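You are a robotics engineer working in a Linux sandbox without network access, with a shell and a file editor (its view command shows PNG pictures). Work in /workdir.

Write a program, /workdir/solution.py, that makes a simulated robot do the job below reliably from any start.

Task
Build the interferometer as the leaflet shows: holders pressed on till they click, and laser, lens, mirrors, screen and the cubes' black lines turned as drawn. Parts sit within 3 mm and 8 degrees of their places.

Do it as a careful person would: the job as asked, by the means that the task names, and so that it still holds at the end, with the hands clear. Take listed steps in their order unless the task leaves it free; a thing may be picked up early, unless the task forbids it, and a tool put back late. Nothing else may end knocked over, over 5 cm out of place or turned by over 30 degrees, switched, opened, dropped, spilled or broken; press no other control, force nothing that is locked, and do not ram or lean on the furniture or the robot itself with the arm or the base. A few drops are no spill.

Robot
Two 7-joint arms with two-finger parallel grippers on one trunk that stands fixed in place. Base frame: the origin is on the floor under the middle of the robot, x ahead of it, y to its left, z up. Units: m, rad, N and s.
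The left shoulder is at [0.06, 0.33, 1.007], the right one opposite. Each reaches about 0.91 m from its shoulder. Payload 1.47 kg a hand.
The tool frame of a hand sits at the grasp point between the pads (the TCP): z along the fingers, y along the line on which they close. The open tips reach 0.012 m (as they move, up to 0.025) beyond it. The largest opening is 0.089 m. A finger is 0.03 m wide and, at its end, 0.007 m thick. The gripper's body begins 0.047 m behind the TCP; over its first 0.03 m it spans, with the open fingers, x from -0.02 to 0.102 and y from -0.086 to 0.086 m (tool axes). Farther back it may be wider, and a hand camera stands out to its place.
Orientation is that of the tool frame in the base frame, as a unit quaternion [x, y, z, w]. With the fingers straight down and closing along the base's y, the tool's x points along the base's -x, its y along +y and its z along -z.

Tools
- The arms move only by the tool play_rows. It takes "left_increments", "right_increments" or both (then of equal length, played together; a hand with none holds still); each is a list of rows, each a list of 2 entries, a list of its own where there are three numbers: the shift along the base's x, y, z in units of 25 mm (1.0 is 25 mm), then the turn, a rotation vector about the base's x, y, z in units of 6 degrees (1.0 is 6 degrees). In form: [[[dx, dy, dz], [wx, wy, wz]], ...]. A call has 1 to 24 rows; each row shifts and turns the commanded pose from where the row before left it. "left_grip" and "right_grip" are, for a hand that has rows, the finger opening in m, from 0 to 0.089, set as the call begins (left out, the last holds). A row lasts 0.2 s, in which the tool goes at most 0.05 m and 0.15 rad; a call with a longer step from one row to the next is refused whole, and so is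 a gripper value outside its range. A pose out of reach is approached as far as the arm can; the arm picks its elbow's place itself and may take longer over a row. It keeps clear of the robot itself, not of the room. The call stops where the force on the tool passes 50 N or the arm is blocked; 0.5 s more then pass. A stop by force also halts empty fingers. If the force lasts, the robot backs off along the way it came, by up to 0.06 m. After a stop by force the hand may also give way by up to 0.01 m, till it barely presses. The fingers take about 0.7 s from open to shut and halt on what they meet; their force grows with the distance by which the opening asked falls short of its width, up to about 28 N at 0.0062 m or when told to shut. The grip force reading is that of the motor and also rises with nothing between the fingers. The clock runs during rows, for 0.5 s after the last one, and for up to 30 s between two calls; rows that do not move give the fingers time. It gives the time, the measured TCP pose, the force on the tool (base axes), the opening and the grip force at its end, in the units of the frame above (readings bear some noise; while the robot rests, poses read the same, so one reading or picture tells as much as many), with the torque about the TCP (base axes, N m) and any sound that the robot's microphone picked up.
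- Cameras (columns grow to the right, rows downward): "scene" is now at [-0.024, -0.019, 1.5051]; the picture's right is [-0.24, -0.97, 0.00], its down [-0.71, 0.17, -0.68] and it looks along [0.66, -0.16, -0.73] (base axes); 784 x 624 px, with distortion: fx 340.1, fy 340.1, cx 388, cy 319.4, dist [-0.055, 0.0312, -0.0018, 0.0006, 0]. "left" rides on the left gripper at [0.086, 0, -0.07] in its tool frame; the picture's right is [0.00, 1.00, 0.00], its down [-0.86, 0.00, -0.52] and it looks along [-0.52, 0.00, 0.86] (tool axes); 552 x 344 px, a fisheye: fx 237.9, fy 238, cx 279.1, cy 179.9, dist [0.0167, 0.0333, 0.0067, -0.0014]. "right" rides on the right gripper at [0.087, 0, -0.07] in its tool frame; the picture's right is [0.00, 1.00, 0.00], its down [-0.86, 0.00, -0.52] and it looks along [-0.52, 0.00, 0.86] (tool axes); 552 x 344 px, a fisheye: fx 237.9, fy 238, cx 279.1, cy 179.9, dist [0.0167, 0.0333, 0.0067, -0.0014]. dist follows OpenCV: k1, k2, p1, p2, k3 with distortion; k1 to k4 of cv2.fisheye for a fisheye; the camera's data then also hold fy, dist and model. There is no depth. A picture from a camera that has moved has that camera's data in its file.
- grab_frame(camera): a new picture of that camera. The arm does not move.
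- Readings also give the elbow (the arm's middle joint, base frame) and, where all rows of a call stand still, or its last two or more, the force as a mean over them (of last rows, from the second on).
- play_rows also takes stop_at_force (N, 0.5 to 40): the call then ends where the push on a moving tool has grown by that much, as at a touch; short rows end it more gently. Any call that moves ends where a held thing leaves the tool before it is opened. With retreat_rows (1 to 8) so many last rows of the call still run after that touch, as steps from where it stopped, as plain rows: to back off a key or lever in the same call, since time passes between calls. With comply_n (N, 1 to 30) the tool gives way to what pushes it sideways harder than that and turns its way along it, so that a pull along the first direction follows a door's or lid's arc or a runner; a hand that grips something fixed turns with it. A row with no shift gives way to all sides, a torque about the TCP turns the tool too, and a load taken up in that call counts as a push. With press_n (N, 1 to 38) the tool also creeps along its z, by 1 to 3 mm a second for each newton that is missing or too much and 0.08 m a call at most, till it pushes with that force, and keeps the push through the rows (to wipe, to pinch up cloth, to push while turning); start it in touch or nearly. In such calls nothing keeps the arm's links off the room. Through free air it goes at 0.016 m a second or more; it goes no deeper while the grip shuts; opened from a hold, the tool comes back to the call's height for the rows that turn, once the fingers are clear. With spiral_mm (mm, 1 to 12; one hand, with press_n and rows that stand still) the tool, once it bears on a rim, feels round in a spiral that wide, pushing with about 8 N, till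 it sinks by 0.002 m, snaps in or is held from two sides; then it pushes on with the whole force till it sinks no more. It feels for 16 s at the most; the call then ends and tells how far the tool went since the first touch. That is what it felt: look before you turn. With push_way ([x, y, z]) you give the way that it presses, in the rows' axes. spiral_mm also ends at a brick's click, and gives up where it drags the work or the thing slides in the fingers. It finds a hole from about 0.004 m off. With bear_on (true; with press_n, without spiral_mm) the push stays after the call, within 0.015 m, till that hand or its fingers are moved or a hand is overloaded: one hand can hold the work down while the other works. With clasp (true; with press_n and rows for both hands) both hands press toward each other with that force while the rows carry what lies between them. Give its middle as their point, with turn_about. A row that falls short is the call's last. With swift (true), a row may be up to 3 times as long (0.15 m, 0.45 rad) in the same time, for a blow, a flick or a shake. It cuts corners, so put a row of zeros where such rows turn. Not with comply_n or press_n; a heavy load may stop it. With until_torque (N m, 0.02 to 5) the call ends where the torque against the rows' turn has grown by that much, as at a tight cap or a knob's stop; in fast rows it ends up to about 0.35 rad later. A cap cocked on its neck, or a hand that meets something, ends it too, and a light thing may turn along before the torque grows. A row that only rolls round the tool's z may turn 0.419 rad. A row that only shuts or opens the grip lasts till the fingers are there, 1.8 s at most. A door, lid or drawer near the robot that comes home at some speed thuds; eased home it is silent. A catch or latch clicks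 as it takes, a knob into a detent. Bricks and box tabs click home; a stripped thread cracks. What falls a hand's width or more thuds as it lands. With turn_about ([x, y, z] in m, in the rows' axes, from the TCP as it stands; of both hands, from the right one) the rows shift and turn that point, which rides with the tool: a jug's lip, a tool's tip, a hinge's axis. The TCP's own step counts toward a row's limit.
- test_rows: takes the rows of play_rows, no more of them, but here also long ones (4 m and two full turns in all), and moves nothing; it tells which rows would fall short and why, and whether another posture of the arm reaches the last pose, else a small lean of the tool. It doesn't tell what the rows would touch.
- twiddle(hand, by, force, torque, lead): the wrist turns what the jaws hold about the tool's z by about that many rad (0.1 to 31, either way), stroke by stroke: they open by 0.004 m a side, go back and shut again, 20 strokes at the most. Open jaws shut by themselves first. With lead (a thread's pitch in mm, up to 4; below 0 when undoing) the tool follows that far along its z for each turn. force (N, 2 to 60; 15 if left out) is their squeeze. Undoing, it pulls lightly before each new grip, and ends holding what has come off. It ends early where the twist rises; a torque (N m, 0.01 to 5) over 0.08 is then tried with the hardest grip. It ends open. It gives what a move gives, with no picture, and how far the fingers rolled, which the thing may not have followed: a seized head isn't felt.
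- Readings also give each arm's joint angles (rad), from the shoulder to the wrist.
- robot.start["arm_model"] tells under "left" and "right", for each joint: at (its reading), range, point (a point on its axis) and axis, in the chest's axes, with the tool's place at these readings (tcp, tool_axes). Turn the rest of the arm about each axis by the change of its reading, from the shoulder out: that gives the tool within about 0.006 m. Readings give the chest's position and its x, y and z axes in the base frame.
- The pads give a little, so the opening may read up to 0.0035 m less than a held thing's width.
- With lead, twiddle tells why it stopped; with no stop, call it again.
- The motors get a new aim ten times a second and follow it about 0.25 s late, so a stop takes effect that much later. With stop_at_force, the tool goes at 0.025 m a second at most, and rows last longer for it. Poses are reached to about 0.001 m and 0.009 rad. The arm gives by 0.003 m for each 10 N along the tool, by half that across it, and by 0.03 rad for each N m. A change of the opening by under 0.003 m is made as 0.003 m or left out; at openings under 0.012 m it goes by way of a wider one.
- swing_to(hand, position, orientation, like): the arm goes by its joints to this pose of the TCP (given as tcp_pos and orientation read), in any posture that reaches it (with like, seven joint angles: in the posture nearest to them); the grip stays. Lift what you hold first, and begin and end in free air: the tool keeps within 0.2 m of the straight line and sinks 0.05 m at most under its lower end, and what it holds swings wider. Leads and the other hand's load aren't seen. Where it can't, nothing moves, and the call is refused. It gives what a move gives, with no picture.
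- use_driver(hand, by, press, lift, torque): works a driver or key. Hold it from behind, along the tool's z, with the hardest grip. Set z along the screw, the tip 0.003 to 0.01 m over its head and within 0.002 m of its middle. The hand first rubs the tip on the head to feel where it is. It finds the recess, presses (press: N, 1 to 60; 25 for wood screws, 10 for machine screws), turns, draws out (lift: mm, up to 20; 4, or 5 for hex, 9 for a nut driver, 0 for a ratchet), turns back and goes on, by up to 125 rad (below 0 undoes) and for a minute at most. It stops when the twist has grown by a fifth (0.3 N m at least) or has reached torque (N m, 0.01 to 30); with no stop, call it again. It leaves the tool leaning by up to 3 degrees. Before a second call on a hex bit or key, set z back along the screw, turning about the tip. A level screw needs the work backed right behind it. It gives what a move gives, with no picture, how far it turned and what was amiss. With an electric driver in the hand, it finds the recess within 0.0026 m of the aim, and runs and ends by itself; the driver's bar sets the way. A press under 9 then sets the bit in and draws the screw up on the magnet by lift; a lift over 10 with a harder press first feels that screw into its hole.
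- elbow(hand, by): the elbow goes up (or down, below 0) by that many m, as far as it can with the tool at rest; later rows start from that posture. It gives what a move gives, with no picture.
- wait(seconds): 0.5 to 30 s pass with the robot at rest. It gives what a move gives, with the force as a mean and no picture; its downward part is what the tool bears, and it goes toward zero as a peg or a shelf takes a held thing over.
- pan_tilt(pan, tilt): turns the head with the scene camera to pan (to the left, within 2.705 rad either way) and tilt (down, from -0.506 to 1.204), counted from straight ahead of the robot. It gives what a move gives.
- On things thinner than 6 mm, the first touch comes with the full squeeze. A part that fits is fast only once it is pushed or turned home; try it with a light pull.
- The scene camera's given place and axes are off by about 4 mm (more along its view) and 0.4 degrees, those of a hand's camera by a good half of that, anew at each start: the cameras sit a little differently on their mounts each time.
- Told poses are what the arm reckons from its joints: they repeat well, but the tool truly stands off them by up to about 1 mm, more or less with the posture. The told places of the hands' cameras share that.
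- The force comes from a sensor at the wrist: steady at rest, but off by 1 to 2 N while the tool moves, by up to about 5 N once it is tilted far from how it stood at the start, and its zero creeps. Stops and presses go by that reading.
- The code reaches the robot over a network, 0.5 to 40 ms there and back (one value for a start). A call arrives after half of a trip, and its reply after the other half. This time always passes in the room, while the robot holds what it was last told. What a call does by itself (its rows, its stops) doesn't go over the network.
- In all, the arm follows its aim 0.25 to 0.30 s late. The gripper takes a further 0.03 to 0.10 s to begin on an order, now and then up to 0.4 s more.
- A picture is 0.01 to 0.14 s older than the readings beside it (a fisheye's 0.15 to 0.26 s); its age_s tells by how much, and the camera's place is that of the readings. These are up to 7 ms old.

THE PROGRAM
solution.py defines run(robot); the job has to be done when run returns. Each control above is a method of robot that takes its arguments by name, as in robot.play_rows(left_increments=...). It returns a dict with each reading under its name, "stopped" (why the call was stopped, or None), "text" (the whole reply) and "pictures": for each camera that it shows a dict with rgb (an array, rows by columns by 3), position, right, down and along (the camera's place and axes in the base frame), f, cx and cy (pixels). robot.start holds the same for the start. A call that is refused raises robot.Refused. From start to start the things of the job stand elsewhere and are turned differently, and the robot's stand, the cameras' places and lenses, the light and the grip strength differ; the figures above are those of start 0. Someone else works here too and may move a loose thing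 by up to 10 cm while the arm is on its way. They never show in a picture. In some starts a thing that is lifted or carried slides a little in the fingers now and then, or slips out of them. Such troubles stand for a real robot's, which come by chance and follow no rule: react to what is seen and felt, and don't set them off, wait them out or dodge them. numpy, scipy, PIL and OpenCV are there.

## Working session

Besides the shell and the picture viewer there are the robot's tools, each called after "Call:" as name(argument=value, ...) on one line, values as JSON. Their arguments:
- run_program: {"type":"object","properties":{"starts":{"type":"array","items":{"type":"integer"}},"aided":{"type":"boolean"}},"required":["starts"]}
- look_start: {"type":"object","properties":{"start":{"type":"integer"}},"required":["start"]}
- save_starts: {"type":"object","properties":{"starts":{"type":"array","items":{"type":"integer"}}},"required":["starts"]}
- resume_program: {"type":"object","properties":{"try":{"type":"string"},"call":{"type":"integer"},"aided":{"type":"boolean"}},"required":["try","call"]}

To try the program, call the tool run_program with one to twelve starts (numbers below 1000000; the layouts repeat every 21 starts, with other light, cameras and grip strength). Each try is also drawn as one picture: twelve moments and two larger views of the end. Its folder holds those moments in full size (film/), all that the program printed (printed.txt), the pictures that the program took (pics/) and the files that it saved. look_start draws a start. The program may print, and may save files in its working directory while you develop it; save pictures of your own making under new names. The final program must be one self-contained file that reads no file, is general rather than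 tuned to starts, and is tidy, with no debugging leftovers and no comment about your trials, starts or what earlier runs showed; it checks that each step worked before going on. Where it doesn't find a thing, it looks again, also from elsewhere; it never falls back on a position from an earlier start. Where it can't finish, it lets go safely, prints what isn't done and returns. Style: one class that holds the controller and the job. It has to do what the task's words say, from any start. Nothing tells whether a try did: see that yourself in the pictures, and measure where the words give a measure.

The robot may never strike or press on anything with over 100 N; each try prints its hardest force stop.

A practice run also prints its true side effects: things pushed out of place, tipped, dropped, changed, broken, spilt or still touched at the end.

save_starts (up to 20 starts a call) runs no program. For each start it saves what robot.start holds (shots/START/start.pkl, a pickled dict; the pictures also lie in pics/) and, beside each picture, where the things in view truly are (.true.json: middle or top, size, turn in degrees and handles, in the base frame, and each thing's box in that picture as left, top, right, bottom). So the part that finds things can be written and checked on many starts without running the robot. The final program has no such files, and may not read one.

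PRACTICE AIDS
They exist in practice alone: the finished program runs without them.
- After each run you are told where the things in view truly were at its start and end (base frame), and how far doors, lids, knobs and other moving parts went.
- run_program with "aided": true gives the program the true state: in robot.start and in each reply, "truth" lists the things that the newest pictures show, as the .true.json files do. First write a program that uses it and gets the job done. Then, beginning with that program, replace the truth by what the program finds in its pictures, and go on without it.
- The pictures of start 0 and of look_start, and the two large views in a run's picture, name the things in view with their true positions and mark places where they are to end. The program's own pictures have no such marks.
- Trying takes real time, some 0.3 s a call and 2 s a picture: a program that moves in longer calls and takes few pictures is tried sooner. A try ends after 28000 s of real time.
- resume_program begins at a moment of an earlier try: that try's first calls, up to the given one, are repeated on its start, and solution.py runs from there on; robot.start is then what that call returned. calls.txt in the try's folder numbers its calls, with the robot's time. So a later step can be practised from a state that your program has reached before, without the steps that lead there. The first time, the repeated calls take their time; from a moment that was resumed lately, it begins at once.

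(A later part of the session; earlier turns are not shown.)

```bash
cd /workdir && ls && cat mk.sh && wc -l dev/p1.py dev/p2.py dev/p2b.py dev/p3.py dev/tail.py && cat dev/p1.py
```

```text
base.py
cal0.py
cal5.npy
crop.py
dev
dims.py
leaf.py
mk.sh
mont.py
pics
runs
sharp.py
sheet.py
shots
solution.py
start0
survey.py
v
vis0.py
cd /workdir; cat dev/p1.py dev/p2.py dev/p2b.py dev/p3.py > dev/core.py
if [ "$1" = dev ]; then cat dev/core.py dev/tail.py $2 > solution.py; fi
if [ "$1" = final ]; then cp dev/core.py solution.py; fi
  614 dev/p1.py
  130 dev/p2.py
   77 dev/p2b.py
  687 dev/p3.py
   75 dev/tail.py
 1583 total
"""Builds the Mach-Zehnder interferometer of the leaflet with the right arm and its hand camera.

Poses are 4 x 4 matrices in the base frame. A part's own frame has its origin in the middle of
its foot, z up and x along its longer side. The board's frame lies in the middle of its top,
with x along the long side toward the screen's end and y toward the label.
"""
from types import SimpleNamespace as Record

import cv2
import numpy as np
from scipy.ndimage import maximum_filter
from scipy.optimize import least_squares
from scipy.spatial import ConvexHull, KDTree
from scipy.spatial.transform import Rotation

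MM = 1e-3
DEG = np.pi / 180
X, Y, Z = np.eye(3)


# ---------------------------------------------------------------- poses

def pose_of(place=(0, 0, 0), turn=(0, 0, 0)):
    """The pose at a place, turned by a rotation vector."""
    pose = np.eye(4)
    pose[:3, :3] = cv2.Rodrigues(np.array(turn, float))[0]
    pose[:3, 3] = place
    return pose


def upright(place, yaw):
    return pose_of(place, yaw * Z)


def shifted(pose, by):
    return pose_of(by) @ pose


def turned(pose, about, turn):
    """The pose after a turn about a point, given as a rotation vector."""
    return pose_of(about, turn) @ shifted(pose, -about)


def inverse(pose):
    return np.linalg.inv(pose)


def put(pose, points):
    return points @ pose[:3, :3].T + pose[:3, 3]


def turn_of(pose):
    return Rotation.from_matrix(pose[:3, :3]).as_rotvec()


def yaw_of(pose):
    return np.arctan2(pose[1, 0] - pose[0, 1], pose[0, 0] + pose[1, 1])


def heading_of(hand):
    return np.arctan2(hand[0, 1], -hand[1, 1])


def wrap(angle, period=2 * np.pi):
    return (angle + period / 2) % period - period / 2


def norm(vectors):
    return np.linalg.norm(vectors, axis=-1)


def unit(vectors):
    return vectors / (norm(vectors)[..., None] + 1e-12)


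def lattice(xs, ys=None):
    """The points of a level grid, as rows."""
    return np.array([(x, y, 0.0) for x in xs for y in (xs if ys is None else ys)])


def spread_out(places, gap):
    """The places, without those that are within a gap of an earlier one."""
    kept = []
    while len(places):
        kept.append(places[0])
        places = places[norm(places - places[0]) > gap]
    return kept


def is_near(one, other, angle=6 * DEG):
    change = inverse(one) @ other
    return norm(change[:3, 3]) < 4 * MM and norm(turn_of(change)) < angle


def is_standing(pose):
    return pose[2, 2] > np.cos(12 * DEG)


def hand_pose(place, heading, lean=0.0):
    """Fingers down, the camera's side toward `heading`, the tips swung that way by `lean`."""
    return upright(place, heading) @ pose_of(turn=-lean * Y) @ np.diag([1.0, -1, -1, 1])


# ---------------------------------------------------------------- shapes, in mm

# Lower and upper bounds of log(red / green), log(blue / green) and log(brightness),
# each counted from the table's own colour.
COLOURS = {
    'bench': ((-0.08, -0.12, -1), (0.08, 0.12, 0.5)),
    'black': ((-0.05, -0.30, -9), (0.60, 0.30, -0.45)),
    'dark': ((0.16, -0.25, -9), (0.55, 0.25, -0.25)),
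    'metal': ((0.20, -0.30, -1.3), (0.55, 0.15, 9)),
    'white': ((0.22, -0.20, -0.5), (0.45, 0.22, 9)),
    'glass': ((0.07, -0.08, -1.3), (0.28, 0.20, 9)),
    'blue': ((-9, 0.33, -9), (0.32, 9, 9)),
    'green': ((-9, -9, -9), (0.0, -0.25, 9)),
    'red': ((0.88, -0.8, -9), (9, 0.2, 9)),
    'orange': ((0.58, -9, -9), (1.2, -0.30, 9)),
    'brass': ((0.40, -9, -9), (0.90, -0.40, 9)),
}
BENCH_COLOUR, WHITE = np.ravel(COLOURS['bench']), np.ravel(COLOURS['white'])
FACETS = 20


def prism(colour, outline, low, high, axis=2):
    """A convex solid: its bounding planes, points on its edges and spots on its faces.

    An edge point holds place, run, the normals of both faces and whether these only stand
    for one round face. A spot holds place, normal, area and the bounds of its colour.
    """
    def point(flat, level):
        return np.roll([*flat, level], axis + 1)

    def run(a, b, one, other, soft=False):
        count = int(np.clip(norm(b - a) / 3, 1, 8))
        piece = (b - a) / count * MM
        return [[*(a * MM + (i + 0.5) * piece), *piece, *one, *other, soft] for i in range(count)]

    corners = np.array(outline, float)
    sides = np.roll(corners, -1, 0) - corners
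    normals = [point(n, 0) for n in unit(sides[:, ::-1] * [1, -1])]
    up, middle, is_round = point((0, 0), 1), corners.mean(0), len(corners) > 4
    planes, edges, spots = [[*up, high * MM], [*-up, -low * MM]], [], []
    for i, (a, side, normal) in enumerate(zip(corners, sides, normals)):
        planes.append([*normal, normal @ point(a, 0) * MM])
        edges += run(point(a, low), point(a, high), normal, normals[i - 1], is_round)
        wedge = norm(side) * (normal @ point(a - middle, 0)) / 2
        for level, out, inward in ((low, -up, 0.3), (high, up, 0.7)):
            edges += run(point(a, level), point(a + side, level), normal, out)
            for along in (0.5,) if is_round else (0.25, 0.75):
                rim, share = a + along * side, 1 if is_round else 0.5
                spots.append([*point(rim, low + inward * (high - low)) * MM, *normal,
                              share * norm(side) * (high - low) / 2])
                spots.append([*point(middle + 0.65 * (rim - middle), level) * MM, *out,
                              share * wedge])
    bounds = np.tile(np.ravel(COLOURS[colour]), (len(spots), 1))
    return Record(planes=np.resize(planes, (FACETS + 2, 4)), edges=np.array(edges),
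                  spots=np.c_[spots, bounds],
                  corners=[point(a, level) * MM for a in corners for level in (low, high)])


def box(colour, x, y, z):
    return prism(colour, [(x[0], y[0]), (x[1], y[0]), (x[1], y[1]), (x[0], y[1])], *z)


def slab(colour, length, depth, z):
    return box(colour, (-length / 2, length / 2), (-depth / 2, depth / 2), z)


def rod(colour, radius, span, axis=2, middle=(0, 0)):
    angles = (np.arange(FACETS) + 0.5) * 2 * np.pi / FACETS
    return prism(colour, middle + radius * np.c_[np.cos(angles), np.sin(angles)], *span, axis)


def resting_poses(points, ways):
    """The poses in which a body may lie on a floor, the upright one first."""
    planes, poses = ConvexHull(points).equations, []
    gaps = -planes @ [0, 0, 0.55 * points[:, 2].max(), 1]
    for down in [-Z, Z, X, Y, -X, -Y][:{1: 6, 2: 4}.get(ways, 3)]:
        *normal, offset = planes[np.argmax(planes[:, :3] @ down / gaps)]
        poses.append(pose_of(-offset * Z, Rotation.align_vectors(-Z, normal)[0].as_rotvec()))
    return poses


def kind(name, solids, ways, grips, contact, tips, seat=None, sink=0):
    """One kind of part.

    ways: how many turns about z look alike (0: round). grips: (heading of the hand in degrees,
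    width) for each way to take it. contact: the point to have between the pads. tips: the lowest
    that the fingers may reach. seat: the height at which it bears the next part. sink: how deep
    it goes into what bears it. The first solid is its body, by whose colour it is found.
    """
    edges, body = np.vstack([s.edges for s in solids]), solids[0].edges[:, 2]
    return Record(
        name=name, edges=edges, spots=np.vstack([s.spots for s in solids]),
        planes=np.array([s.planes for s in solids]), height=edges[:, 2].max(), ways=ways,
        colour=solids[0].spots[0, 7:], grips=[(h * DEG, w * MM) for h, w in grips],
        contact=np.array(contact) * MM, tips=tips * MM, seat=seat and seat * MM, sink=sink * MM,
        middle=np.array([contact[0] * MM, 0, (body.min() + body.max()) / 2]),
        rests=resting_poses(np.vstack([s.corners for s in solids]), ways))


def by_ends(width):
    return [(90, width), (270, width)]


def by_sides(width):
    return [(0, width), (180, width)]


SHAFT = rod('metal', 6.3, (0, 48))
HOLDER = kind(
    'holder', [rod('black', 12.5, (3, 43)), rod('metal', 15.5, (0, 4.5)),
               rod('metal', 9.6, (42, 43.15)), rod('black', 6.3, (42, 43.3))],
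    0, [(heading, 25) for heading in range(0, 360, 15)], (0, 0, 25), 7, seat=12, sink=7.5)
LENS = kind(
    'lens post', [rod('dark', 16.75, (-6, 6), 1, (64, 0)), SHAFT,
                  rod('glass', 11, (-6.15, 6.15), 1, (64, 0))],
    2, by_ends(33.5), (0, 0, 64), 48, sink=31)
CRADLE = kind(
    'laser cradle', [slab('dark', 58, 26, (46, 57)), SHAFT],
    2, by_ends(58) + by_sides(26), (0, 0, 51), 36, seat=50.5, sink=31)
CLIP = kind(
    'screen clip', [slab('green', 58, 13, (46, 60.5)), SHAFT],
    2, by_ends(58), (0, 0, 53), 36, seat=50.5, sink=31)
MOUNT = kind(
    'kinematic mount', [slab('dark', 40, 16, (46, 59)), box('dark', (-15, 15), (8, 15), (46, 76)),
                        rod('brass', 5.3, (18.5, 25), 1, (70, -9)),
                        rod('brass', 5.3, (18.5, 25), 1, (53, 9)), SHAFT],
    1, by_ends(40), (0, 0, 52), 36, seat=50.5, sink=31)
STAGE = kind(
    'cube table', [slab('blue', 33, 33, (46, 56)), SHAFT],
    4, by_ends(33) + by_sides(33), (0, 0, 51), 36, seat=50.5, sink=31)
CUBE = kind(
    'beam splitter cube',
    [slab('glass', 24.6, 24.6, (0, 25)),
     prism('dark', [(-10.7, -12.3), (12.3, 10.7), (10.7, 12.3), (-12.3, -10.7)], 24, 25.15)],
    2, by_ends(25) + by_sides(25), (0, 0, 17), 8.5, sink=5.5)
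LASER = kind(
    'laser', [slab('red', 50, 18, (0, 25)), rod('brass', 6, (24, 34.5), 0, (0, 13.5)),
              prism('brass', [(-8, -6), (16, 0), (-8, 6)], 24, 25.15)],
    1, by_sides(18) + by_ends(59.5), (4.75, 0, 17), 9, sink=6.5)
SCREEN = kind(
    'screen', [slab('white', 50, 5, (0, 50))], 2, by_ends(50), (0, 0, 32), 15, sink=10)
MIRROR = kind(
    'mirror slide', [slab('orange', 32, 8, (0, 36.5)), rod('metal', 12.5, (-4.15, -3), 1, (18, 0))],
    1, by_ends(32), (0, -7, 24), 12, sink=8.5)

# The leaflet: the studs on the board, and step by step what goes on which, with its turn.
STUDS = {
    'screen': (112.5, 75), 'second cube': (112.5, 0), 'far mirror': (37.5, 0),
    'near mirror': (112.5, -75), 'first cube': (37.5, -75), 'lens': (-37.5, -75),
    'laser': (-112.5, -75),
}
STEPS = [Record(kind=model, stud=stud, turn=turn * DEG) for model, stud, turn in [
    *[(HOLDER, stud, 0) for stud in STUDS],
    (LENS, 'lens', 90), (CRADLE, 'laser', 0), (CLIP, 'screen', 0),
    (STAGE, 'second cube', 0), (STAGE, 'first cube', 0),
    (MOUNT, 'far mirror', 45), (MOUNT, 'near mirror', -135),
    (CUBE, 'second cube', 0), (CUBE, 'first cube', 0), (LASER, 'laser', 0), (SCREEN, 'screen', 0),
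    (MIRROR, 'far mirror', 45), (MIRROR, 'near mirror', -135),
]]
KINDS = [STAGE, CLIP, LASER, MIRROR, CUBE, CRADLE, MOUNT, HOLDER, LENS, SCREEN]
POSTS = [LENS, CRADLE, CLIP, STAGE, MOUNT]
RACKED = POSTS + [SCREEN, MIRROR]
RACK_FLOOR = 5 * MM

BOARD_SIZE = np.array([300, 229]) * MM
BOARD_THICKNESS = 17.3 * MM
BENCH_HEIGHT = 0.74
BEAMS = [('laser', 'near mirror'), ('near mirror', 'screen'), ('first cube', 'far mirror'),
         ('far mirror', 'second cube')]
BEAM_POINTS = np.array([(*point, 0) for start, end in BEAMS
                        for point in np.linspace(STUDS[start], STUDS[end], 25)]) * MM
GRID = lattice(np.arange(-162.5, 163, 25) * MM, np.arange(-125, 126, 25) * MM)
DOTS = GRID[(np.abs(GRID[:, :2]) < BOARD_SIZE / 2).all(1)]
NO_DOTS = GRID[(np.abs(GRID[:, :2]) > BOARD_SIZE / 2).any(1)]


# ---------------------------------------------------------------- the hand

CAMERA = np.array([87, 0, -70]) * MM
BODY_BOXES = np.array([[(-22, -56, -77), (22, 56, -47)], [(-42, -60, -170), (42, 60, -77)],
                       [(68, -18, -100), (104, 18, -60)], [(42, -9, -130), (80, 9, -85)],
                       [(-45, -45, -290), (45, 45, -170)]]) * MM


def tip_length(opening):
    """How far the fingers reach past the TCP."""
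    return np.interp(opening / MM, [20, 33, 58, 75, 89], [25, 24.5, 21, 16.5, 12]) * MM


def finger_boxes(opening):
    """The fingers, from their tips up, as boxes (lowest corner, highest corner) in the tool frame."""
    gap, tip, boxes = opening / 2 / MM, tip_length(opening) / MM, []
    for start, end, thick in ((0, 13, 10), (13, 26, 13), (26, 40, 17), (40, 50, 28), (50, 60, 39),
                              (60, 95, 50)):
        boxes.append([(-15, gap, tip - end), (15, gap + thick, tip - start)])
        boxes.append([(-15, -gap - thick, tip - end), (15, -gap, tip - start)])
    return np.array(boxes) * MM


def corners_of(boxes):
    """The corners of a box or of several, as rows."""
    return boxes[..., list(np.ndindex(2, 2, 2)), [0, 1, 2]].reshape(-1, 3)


def hand_boxes(opening):
    return np.vstack([finger_boxes(opening), BODY_BOXES])


def moved_planes(pose, planes):
    normals = planes[..., :3] @ pose[:3, :3].T
    return np.dstack([normals, planes[..., 3] + normals @ pose[:3, 3]])


# ---------------------------------------------------------------- pictures

LIKE = 0.27  # the least likeness at which a part counts as seen


def make_view(picture, hand, opening, mount_error):
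    """A hand camera picture, made ready for measuring."""
    told = pose_of(picture['position'])
    told[:3, :3] = Rotation.from_matrix(
        np.c_[picture['right'], picture['down'], picture['along']]).as_matrix()
    image = cv2.GaussianBlur(picture['rgb'].astype(np.float32), (0, 0), 0.7)
    pixels = image[::2, ::2].reshape(-1, 3)
    red, green, blue = pixels.T
    bench = pixels[(green > 1.15 * red) & (green < 1.6 * red) & (blue > 0.68 * green)
                   & (blue < 1.1 * green) & (green > 30)]
    bench = np.percentile(bench if len(bench) > 200 else pixels, 60, axis=0)
    logs = np.log((image + 6) / (bench + 6)).astype(np.float32)
    soft = np.log(image + 20)
    gx, gy = (cv2.Sobel(soft, cv2.CV_32F, i, 1 - i) / 8 for i in (1, 0))
    grain = np.dstack([(gx * gx - gy * gy).sum(2), (2 * gx * gy).sum(2)])
    grain /= maximum_filter((gx * gx + gy * gy).sum(2), 3)[..., None] + 0.05 ** 2
    boxes = finger_boxes(opening)
    view = Record(
        told=told, pose=told @ mount_error, hand=hand, image=image, grain=grain,
        tint=np.dstack([logs[..., 0] - logs[..., 1], logs[..., 2] - logs[..., 1], logs.mean(2)]),
        focal=np.array([picture['f'], picture['fy']]), bend=picture['dist'],
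        centre=np.array([picture['cx'], picture['cy']]),
        fingers=moved_planes(hand, np.array(
            [np.c_[np.r_[np.eye(3), -np.eye(3)], np.r_[high, -low]] for low, high in boxes])))
    rows, columns = np.indices(image.shape[:2])
    view.open = np.float32(in_frame(view, np.dstack([columns, rows])))
    for corners in boxes:
        pixels = project(view, put(hand, corners_of(corners)))
        cv2.fillConvexPoly(view.open, cv2.convexHull(np.int32(pixels)), 0)
    return view


def project(view, points):
    local = (points - view.pose[:3, 3]) @ view.pose[:3, :3]
    radius = norm(local[..., :2]) + 1e-12
    angle = np.arctan2(radius, local[..., 2])
    angle = angle * np.polyval([*view.bend[::-1], 1], angle * angle)
    return local[..., :2] * (angle / radius)[..., None] * view.focal + view.centre


def in_frame(view, pixels):
    """Within the picture, the fisheye's circle, and above the strip that the hand covers."""
    height, width = view.image.shape[:2]
    return ((pixels > 3).all(-1) & (pixels[..., 0] < width - 4) & (pixels[..., 1] < 0.92 * height)
            & (norm(pixels - view.centre) < 0.49 * width))


def sample(image, pixels):
    flat = pixels.reshape(len(pixels), -1, 2).astype(np.float32)
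    values = cv2.remap(image, flat, None, cv2.INTER_LINEAR)
    return values.reshape(pixels.shape[:-1] + image.shape[2:])


def has_colour(tint, bounds):
    bounds, inside = np.float32(bounds), 0.5
    for i, softness in enumerate((0.08, 0.1, 0.3)):
        margin = np.minimum(tint[..., i] - bounds[..., i], bounds[..., i + 3] - tint[..., i])
        inside = np.minimum(inside, margin / softness)
    return np.maximum(inside + 0.5, 0)


def hidden(points, eye, blinds):
    """Which points are hidden from the eye by groups of convex solids, given by their planes."""
    result = np.zeros(len(points), bool)
    for planes in blinds:
        normals = planes[..., :3].transpose(1, 0, 2)
        depth = normals @ points.T
        rate = (normals @ eye)[..., None] - depth + 1e-12
        reach = (planes[..., 3].T[..., None] - 0.05 * MM - depth) / rate
        result |= (np.where(rate < 0, reach, 0).max(0) < np.where(rate > 0, reach, 1).min(0)).any(0)
    return result


def aimed(view, things, place, level=0.0):
    """The view, knowing what may hide a place: fingers, things, and all that is below a level."""
    eye = view.pose[:3, 3]
    sight = eye + np.linspace(0, 1, 20)[:, None] * (place - eye)
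    blinds = [moved_planes(thing.pose, thing.kind.planes) for thing in things
              if norm(sight - middle_of(thing)).min() < 0.065]
    return Record(**vars(view), blinds=[view.fingers, np.array([[[0, 0, 1, level]]])] + blinds)


def middle_of(thing):
    return put(thing.pose, thing.kind.height / 2 * Z)


def showing(model, pose, view):
    """The edge points and spots that an aimed view shows of a part, and their share of all."""
    eye = put(inverse(pose), view.pose[:3, 3])
    edges, spots = model.edges, model.spots.copy()
    one, other = (((eye - edges[:, :3]) * edges[:, i:i + 3]).sum(1) > 0 for i in (6, 9))
    edges = edges[np.where(edges[:, 12] > 0, one != other, one | other)]
    spots[:, 6] *= (unit(eye - spots[:, :3]) * spots[:, 3:6]).sum(1)
    rows = np.vstack([edges, spots[spots[:, 6] > 0]])
    is_edge = np.arange(len(rows)) < len(edges)
    facing, points = ~hidden(rows[:, :3], eye, [model.planes]), put(pose, rows[:, :3])
    shown = (facing & in_frame(view, project(view, points))
             & ~hidden(points, view.pose[:3, 3], view.blinds))
    return rows[shown & is_edge], rows[shown & ~is_edge], shown[facing & is_edge].mean()


def outline(view, pose, edges):
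    """Edge points as pixels, the edges' normals there, and weights for their length."""
    pixels = project(view, put(pose, edges[:, :3]))
    run = project(view, put(pose, edges[:, :3] + edges[:, 3:6])) - pixels
    return pixels, unit(run)[:, ::-1] * [-1, 1], np.minimum(norm(run) / 4, 1)


def likeness(model, pose, views, shifts=np.zeros((1, 3))):
    """How well edges and colours agree with a part at a pose, for each of some small shifts.

    It runs from 0 to nearly 1, and is 0 where too little of the part would show.
    """
    def swept(rows):
        points = put(pose, rows[:, :3])
        pixels = project(view, points)
        slopes = (project(view, points[:, None] + MM * np.eye(3)) - pixels[:, None]) / MM
        return pixels[:, None] + shifts @ slopes

    scores = []
    for view in views:
        edges, spots, share = showing(model, pose, view)
        if share < 0.25 or len(spots) < 3:
            continue
        _, normals, lengths = outline(view, pose, edges)
        (nx, ny), grain, areas = normals.T, sample(view.grain, swept(edges)), np.sqrt(spots[:, 6])
        edge = lengths * (nx * nx - ny * ny) @ grain[..., 0] + lengths * 2 * nx * ny @ grain[..., 1]
        colour = areas @ has_colour(sample(view.tint, swept(spots)), spots[:, None, 7:])
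        scores.append(np.sqrt(np.maximum(edge, 0) / lengths.sum()) * colour / areas.sum())
    return np.mean(scores, 0) if scores else np.zeros(len(shifts))


def best_match(model, poses, views, reach, axes=np.array([X, Y])):
    """The score and pose of the best match among the poses, each shifted by up to `reach`."""
    step = norm(put(poses[0], model.contact) - views[0].pose[:3, 3]) / 170
    ticks = np.arange(-np.ceil(reach / step), np.ceil(reach / step) + 1) * step
    shifts = np.stack(np.meshgrid(*[ticks] * len(axes)), -1).reshape(-1, len(axes)) @ axes
    scores = np.array([likeness(model, pose, views, shifts) for pose in poses])
    i, j = np.unravel_index(scores.argmax(), scores.shape)
    return scores[i, j], shifted(poses[i], shifts[j])


def find_edges(view, pixels, normals, reach):
    """The offset of the nearest clear edge along each normal, and a weight for it."""
    offsets = np.arange(-reach - 0.75, reach + 0.8, 0.25)
    values = sample(view.image, pixels[:, None] + offsets[:, None] * normals[:, None])
    slope, offsets = norm(values[:, 4:] - values[:, :-4]), offsets[3:-3]
    before, here, after = slope[:, :-2], slope[:, 1:-1], slope[:, 2:]
    peaks = (here > before) & (here >= after)
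    index = (peaks * np.sqrt(here) * np.exp(-(offsets / reach) ** 2)).argmax(1)
    at = np.arange(len(index)), index
    a, b, c = before[at], here[at], after[at]
    fine = np.clip(0.125 * (a - c) / np.minimum(a - 2 * b + c, -1e-6), -0.25, 0.25)
    return offsets[index] + fine, peaks[at] * np.minimum(b / (4 + 0.08 * values.mean((1, 2))), 1)


def fit_part(model, pose, views, spread, axes=np.eye(3), expected=None):
    """Draws a part's pose onto the edges in some views.

    spread tells by how many mm and degrees, along and about the axes (columns) through the part's
    contact point, it may differ from the expected pose.
    """
    expected = pose if expected is None else expected
    pivot = pose_of(put(expected, model.contact))
    pivot[:3, :3] = axes
    scale = np.array(spread) * np.repeat([MM, DEG], 3)

    def posed(change):
        return pivot @ pose_of(*np.split(change * scale, 2)) @ inverse(pivot) @ expected

    start = inverse(pivot) @ pose @ inverse(expected) @ pivot
    change = np.r_[start[:3, 3], turn_of(start)] / scale
    for reach in (3, 2.5, 2, 2, 1.5, 1.5):
        rows = [np.zeros((1, 8))]
        for view in views:
            edges = showing(model, posed(change), view)[0]
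            if len(edges) < 12:
                continue
            pixels, normals, lengths = outline(view, posed(change), edges)
            offsets, clarity = find_edges(view, pixels, normals, reach)
            moved = project(view, np.array([put(posed(change + nudge), edges[:, :3])
                                            for nudge in 0.01 * np.eye(6)]))
            rows.append(np.c_[((moved - pixels) * normals).sum(2).T / 0.01, offsets,
                              clarity * lengths])
        rows = np.vstack(rows)
        slopes, offsets, weights, step = rows[:, :6], rows[:, 6], rows[:, 7], np.zeros(6)
        for _ in range(4):
            trust = weights / (1 + ((offsets - slopes @ step) / (0.4 * reach)) ** 2) / 0.8 ** 2
            step = np.linalg.solve(slopes.T * trust @ slopes + np.eye(6),
                                   slopes.T @ (trust * offsets) - change)
        change = change + step
    return posed(change)


# ---------------------------------------------------------------- the board

def search_board(view, level, yaws):
    """A rough pose of the board, from its pale plate and its red beams seen from above."""
    cell, half = 4 * MM, 52
    xs, ys = np.arange(0.25, 1.15, cell), np.arange(-0.9, 0.45, cell)
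    pixels = project(view, np.stack(np.broadcast_arrays(xs[:, None], ys, level), -1))
    tint = sample(view.tint, pixels) * in_frame(view, pixels)[..., None]
    plate = has_colour(tint, WHITE)
    beams = np.clip(tint[..., 0] - 0.42, 0, 0.2) * 5 * (cv2.blur(plate, (7, 7)) > 0.4)
    seen = cv2.GaussianBlur(np.dstack([plate, beams]).astype(np.float32), (0, 0), 1)
    best = -1, None
    for yaw in yaws:
        def cells(points):
            flat = put(upright((0, 0, 0), yaw), np.c_[points, np.zeros(len(points))])
            return np.int32((flat[:, 1::-1] / cell + half) * 16)

        sketch = np.zeros((2, 2 * half + 1, 2 * half + 1), np.float32)
        corners = np.array([(-1, -1), (1, -1), (1, 1), (-1, 1)]) * BOARD_SIZE / 2
        cv2.fillConvexPoly(sketch[0], cells(corners), 1, shift=4)
        for ends in BEAMS:
            cv2.polylines(sketch[1], [cells(np.array([STUDS[e] for e in ends]) * MM)], False, 3,
                          shift=4)
        scores = cv2.matchTemplate(seen, np.dstack(sketch), cv2.TM_CCOEFF_NORMED)
        i, j = np.unravel_index(scores.argmax(), scores.shape)
        if scores[i, j] > best[0]:
            best = scores[i, j], upright((xs[i + half], ys[j + half], level), yaw)
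    return best[1]


def find_dots(view, board, reach, dots=DOTS):
    """Those dots of the board's grid that show clean, and their pixels."""
    patch = lattice(np.arange(-9, 9.1, 0.6) * MM)
    radius, grey = norm(patch), view.image.mean(2)
    ring = (radius > 4.6 * MM) & (radius < 7 * MM)
    places = dots.copy()
    for limit in (reach, 5 * MM, 4.4 * MM):
        values = sample(grey, project(view, put(board, places[:, None] + patch)))
        ground = np.median(values[:, ring], axis=1) + 1e-3
        ink = np.clip(0.9 - values / ground[:, None], 0, 1) * (radius < limit)
        places += ink @ patch / (ink.sum(1)[:, None] + 1e-6)
    pixels = project(view, put(board, places))
    clean = ((values[:, ring].std(1) < 0.065 * ground) & (ink.max(1) > 0.12) & (ground > 30)
             & in_frame(view, pixels))
    return dots[clean], pixels[clean]


def is_off_by_rows(view, board):
    """Whether the board's rim or its red beams show that a pose is off by whole rows of dots."""
    pixels = project(view, put(board, DOTS))
    bare = has_colour(sample(view.tint, pixels), BENCH_COLOUR) * sample(view.open, pixels)
    dots, pixels = find_dots(view, board, 5 * MM, NO_DOTS)
    if (bare > 0.5).sum() > 4 or (norm(project(view, put(board, dots)) - pixels) < 1).sum() > 2:
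        return True
    shifts = lattice(np.arange(-4, 5) * 25 * MM)[:, None, None]
    across = np.array([0, 1, -1])[:, None] * (X - Y) * 6 * MM
    pixels = project(view, put(board, shifts + BEAM_POINTS[:, None] + across))
    red = sample(view.tint, pixels)[..., 0]
    line = np.clip((red[..., 0] - red[..., 1:].max(2)) / 0.2, 0, 1) * (red.min(2) > 0.2)
    scores = (line * sample(view.open, pixels).min(2)).sum(1)
    return scores.max() > 1.2 * scores[len(scores) // 2] + 16


def fit_board(view, board, reaches=(7 * MM, 5 * MM)):
    """The board's pose in a view from a near guess, or None where its marks don't bear that out."""
    scale = np.array([8 * MM, 8 * MM, 3 * MM, 0.4 * DEG, 0.4 * DEG, 3 * DEG])
    for reach in reaches:
        dots, pixels = find_dots(view, board, reach)
        if len(dots) < 10:
            return None

        def misfit(change):
            trial = board @ pose_of(*np.split(change * scale, 2))
            return np.r_[(project(view, put(trial, dots)) - pixels).ravel() / 0.15, change]

        fit = least_squares(misfit, np.zeros(6), loss='soft_l1')
        board = board @ pose_of(*np.split(fit.x * scale, 2))
    close = norm(project(view, put(board, dots)) - pixels) < 0.6
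    return None if close.sum() < max(10, 0.7 * len(dots)) or is_off_by_rows(view, board) else board


def fit_mount(views, board, felt_height=None):
    """The hand camera's true offset from its told place, and the board's pose, from views of it."""
    def unpack(guess):
        return (pose_of(guess[:3] * MM, guess[3:6] * DEG),
                board @ upright(guess[6:9] * MM, guess[9] * DEG))

    def misfit(guess):
        error, level_board = unpack(guess)
        terms = [guess[:3] / 2.5, guess[3:6] / 0.25]
        if felt_height is not None:
            terms.append([(level_board[2, 3] - felt_height) / (0.3 * MM)])
        for view in views:
            gap = inverse(view.told @ error) @ level_board @ inverse(view.board) @ view.pose
            far = max(1, (view.pose[2, 3] - board[2, 3]) / 0.25) ** 2
            terms += [gap[:3, 3] / (0.5 * MM * far), turn_of(gap) / (0.1 * DEG * far)]
        return np.concatenate(terms)

    return unpack(least_squares(misfit, np.zeros(10)).x)
```

```bash
cd /workdir && cat dev/p2.py dev/p2b.py
```

```text
# ---------------------------------------------------------------- things on the table

# How many mm and degrees a part may be off, along and about x, y and z.
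RESTING, SEATED, LEANING = (6, 6, 0.5, 0.3, 0.3, 8), (0.7, 0.7, 3, 0.5, 0.5, 8), (4, 4, 4, 5, 5, 5)
WORKSPACE = np.stack(np.broadcast_arrays(
    np.arange(0.38, 1.06, 3 * MM)[:, None], np.arange(-0.85, 0.35, 3 * MM), 0.0), -1)


def colour_map(views, bounds, level):
    """How well the views agree on a colour, over the workspace at a level."""
    points = WORKSPACE + level * Z
    total, count = np.zeros((2,) + points.shape[:-1])
    for view in views:
        pixels = project(view, points)
        clear = sample(view.open, pixels)
        total += clear * has_colour(sample(view.tint, pixels), bounds)
        count += clear
    return total / np.maximum(count, min(len(views), 2))


def large_patches(mask):
    """The places of the workspace that lie in large connected patches of a mask."""
    _, labels, stats, _ = cv2.connectedComponentsWithStats(np.uint8(mask))
    return np.float32(WORKSPACE[(labels > 0) & (stats[labels, cv2.CC_STAT_AREA] > 600)][:, :2])


def bench_outline(views, level):
    top = colour_map(views, BENCH_COLOUR, level)
    return cv2.convexHull(large_patches(cv2.blur(top, (3, 3)) > 0.5))


def leaflet_points(views, board, level):
    """Points on the leaflet, which leans back from the long white edge behind the board."""
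    behind = put(inverse(board), WORKSPACE)[..., 1] > BOARD_SIZE[1] / 2 + 0.03
    paper = large_patches(behind & (colour_map(views, WHITE, level) > 0.4))
    if not len(paper):
        return np.zeros((0, 3))
    corners = cv2.approxPolyDP(cv2.convexHull(paper), 0.008, True)[:, 0]
    sides, back = np.roll(corners, -1, 0) - corners, board[:3, 1]
    front = np.argmax(np.abs(sides @ board[:2, 0]) - 2 * (corners + sides / 2) @ back[:2])
    edge = corners[front] + np.linspace(-0.03, 1.03, 50)[:, None] * sides[front]
    rise = np.arange(0, 0.3, 0.01)[:, None, None] * (Z + 0.25 * back)
    return (np.c_[edge, np.full(len(edge), level)] + rise).reshape(-1, 3)


def colour_peaks(views, bounds, level):
    """Places on a level where a patch of a colour shows, the clearest first."""
    match = cv2.GaussianBlur(colour_map(views, bounds, level), (0, 0), 1.3)
    peaks = match > np.maximum(0.3, 0.6 * maximum_filter(match, 7))
    return spread_out(WORKSPACE[peaks][np.argsort(-match[peaks])] + level * Z, 0.018)


def spun(model, pose, angles):
    """A part's pose, turned about the vertical by each of some angles in degrees."""
    return [turned(pose, put(pose, model.middle), angle * DEG * Z) for angle in angles]


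def locate(model, pose, views, things, reach, swing, spread=RESTING):
    """The score and pose of the best match within `reach` and `swing` degrees of a pose."""
    rim = pose[2, 3] + model.sink if model in RACKED and is_standing(pose) else 0.0
    views = [aimed(view, things, put(pose, model.middle), rim) for view in views]
    if abs(pose[2, 2]) > 0.99:
        swing = min(swing, 180 / model.ways) if model.ways else 0
    poses = spun(model, pose, np.arange(-swing, swing + 1, 10))
    score, pose = best_match(model, poses, views, reach)
    if score < 0.2:
        return score, pose
    pose = best_match(model, spun(model, pose, (-5, -2.5, 0, 2.5, 5)), views, 2 * MM)[1]
    pose = fit_part(model, pose, views, spread)
    return likeness(model, pose, views)[0], pose


def locate_leaning(model, pose, views, things):
    """The score and pose of the best match near a pose, for a part that may lie anyhow."""
    views, score = [aimed(view, things, put(pose, model.middle)) for view in views], 0
    for angle in (14, 9, 5):
        for _ in range(6):
            poses = [turned(pose, put(pose, model.middle), angle * DEG * axis)
                     for axis in (0 * X, X, Y, Z, -X, -Y, -Z)]
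            before, (score, pose) = score, best_match(model, poses, views, 4 * MM, np.eye(3))
            if score < before + 0.005:
                break
    pose = fit_part(model, pose, views, LEANING)
    return likeness(model, pose, views)[0], pose


def without(view, things):
    """The view, with what it shows of some things counted as covered."""
    view = Record(**{**vars(view), 'open': view.open.copy()})
    for thing in things:
        pixels = project(view, points_of([thing]))
        cv2.fillConvexPoly(view.open, cv2.convexHull(np.int32(pixels)), 0)
    return view


def search_parts(model, views, floor, things, allowed):
    """What looks like a kind of part standing on a floor at allowed places, the best first."""
    def free(place, others):
        return allowed(place) and all(
            norm((place - other.pose[:3, 3])[:2]) > 0.028 for other in others)

    def hindrance(view):
        around = project(view, peak + 0.025 * np.array([0 * X, X, Y, -X, -Y]))
        return norm(view.pose[:3, 3] - peak) / (sample(view.open, around).mean() ** 2 + 0.01)

    found = []
    for peak in colour_peaks(views, model.colour, floor + model.contact[2]):
        if free(peak, things):
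            best = sorted(views, key=hindrance)[:3]
            score, pose = locate(model, upright((*peak[:2], floor), 0), best, things, 0.014, 180)
            found.append(Record(kind=model, pose=pose, score=score, step=None))
    kept = []
    for part in sorted(found, key=lambda part: -part.score):
        if part.score > LIKE and free(part.pose[:3, 3], things + kept):
            kept.append(part)
    return kept


def points_of(things):
    return np.vstack([np.zeros((0, 3))] + [put(t.pose, t.kind.edges[:, :3]) for t in things])


def settled(part):
    """A part's pose, made quite upright if it stands."""
    if not is_standing(part.pose):
        return part.pose
    contact = part.kind.contact
    return upright(put(part.pose, contact), yaw_of(part.pose)) @ pose_of(-contact)


# ---------------------------------------------------------------- the arm

UPPER_ARM, FOREARM, FOREARM_SLANT = 0.2977, 0.3512, 12.75 * DEG
WRIST_BACK, WRIST_ASIDE = 0.2468, 0.076


def posture(shoulder, hand):
    """With the elbow up: the wrist's distance from the shoulder, its bend and its roll."""
    fingers = hand[:3, 2]
    flange = hand[:3, 3] - WRIST_BACK * fingers - shoulder
    forearm = unit(flange * [1, 1, 0])
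    for _ in range(4):
        aside = unit(forearm - (forearm @ fingers) * fingers)
        wrist = flange - WRIST_ASIDE * aside
        stretch, line = norm(wrist), unit(wrist)
        dip = FOREARM_SLANT + np.arccos(min(
            (stretch ** 2 + FOREARM ** 2 - UPPER_ARM ** 2) / (2 * stretch * FOREARM), 1))
        forearm = np.cos(dip) * line + np.sin(dip) * unit(line[2] * line - Z)
    bend = np.arccos(forearm @ fingers) * np.sign(aside[:2] @ flange[:2])
    return stretch, bend, np.arctan2(aside @ hand[:3, 1], aside @ hand[:3, 0])


def strain(shoulder, hand):
    """How awkward a pose is for the arm: 0 is easy, infinite is out of the question."""
    stretch, bend, roll = posture(shoulder, hand)
    if stretch > 0.640 or bend < 10 * DEG or abs(roll) > 160 * DEG:
        return np.inf
    return (max(0, stretch - 0.620) / 0.01 + max(0, 28 - bend / DEG) / 6
            + (abs(roll) / np.pi) ** 2)


def clearance(hand, opening, points):
    """The least gap between the hand and some points, as it comes straight down to a pose."""
    points = points[(norm(points - hand[:3, 3]) < 0.3) & (points[:, 2] > hand[2, 3] - 0.045)]
    boxes = hand_boxes(opening)
    local = put(inverse(hand), np.vstack([points - drop * Z for drop in (0, 0.012, 0.03)]))
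    local = local[(np.abs(local - [0.03, 0, -0.14]) < [0.09, 0.11, 0.18]).all(1)]
    beyond = np.abs(local[:, None] - boxes.mean(1)) - (boxes[:, 1] - boxes[:, 0]) / 2
    return norm(np.maximum(beyond, 0)).min(initial=1.0)


def grasp(model, heading, width, lean):
    """The hand's pose in a part's frame, with the pads on its contact point."""
    hand = hand_pose(model.contact, heading, lean)
    past = (model.contact[2] - model.tips - 15 * MM * abs(np.sin(lean))) / np.cos(lean)
    return hand @ pose_of((past - tip_length(width)) * Z)


def pinch(model, heading, width, lean, rests):
    """The hand's pose in a part's frame, and how far within the pads the part's middle then is.

    rests tells for each pose of the part how far below its middle the fingers may reach.
    """
    hand = hand_pose(model.middle, heading, lean)
    spots = lattice(np.arange(-14, 15) * MM, np.arange(1, 17) * MM)[:, :2]
    margins = np.minimum(15 * MM - np.abs(spots[:, 0]), spots[:, 1]) - 0.01 * np.abs(spots[:, 0])
    for pose, depth in rests:
        aside, across, along = -(pose @ hand)[2, :3]
        reach = spots @ [aside, along] + 15 * MM * abs(aside) + (width / 2 + 7 * MM) * abs(across)
        margins[reach > depth] = 0
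    x, past = spots[margins.argmax()]
    return hand @ pose_of((x, 0, past - tip_length(width))), margins.max()


def rows_between(start, goal, stride, straight_ahead):
    """Rows from one pose to another, turning about z the way that the wrist allows."""
    spin = wrap(heading_of(goal) - straight_ahead) - wrap(heading_of(start) - straight_ahead)
    first, last = (Rotation.from_matrix(pose[:3, :3]) for pose in (start, goal))
    tilt = (Rotation.from_rotvec(-spin * Z) * last * first.inv()).as_rotvec()
    shift = goal[:3, 3] - start[:3, 3]
    count = int(np.ceil(max(norm(shift) / stride, np.hypot(spin, norm(tilt)) / 0.13, 1e-6)))
    shares = np.linspace(0, 1, count + 1)[:, None]
    path = Rotation.from_rotvec(shares * spin * Z) * Rotation.from_rotvec(shares * tilt)
    turns = (path[1:] * path[:-1].inv()).as_rotvec() / (6 * DEG)
    return [[(shift / count / 0.025).tolist(), turn.tolist()] for turn in turns]
```

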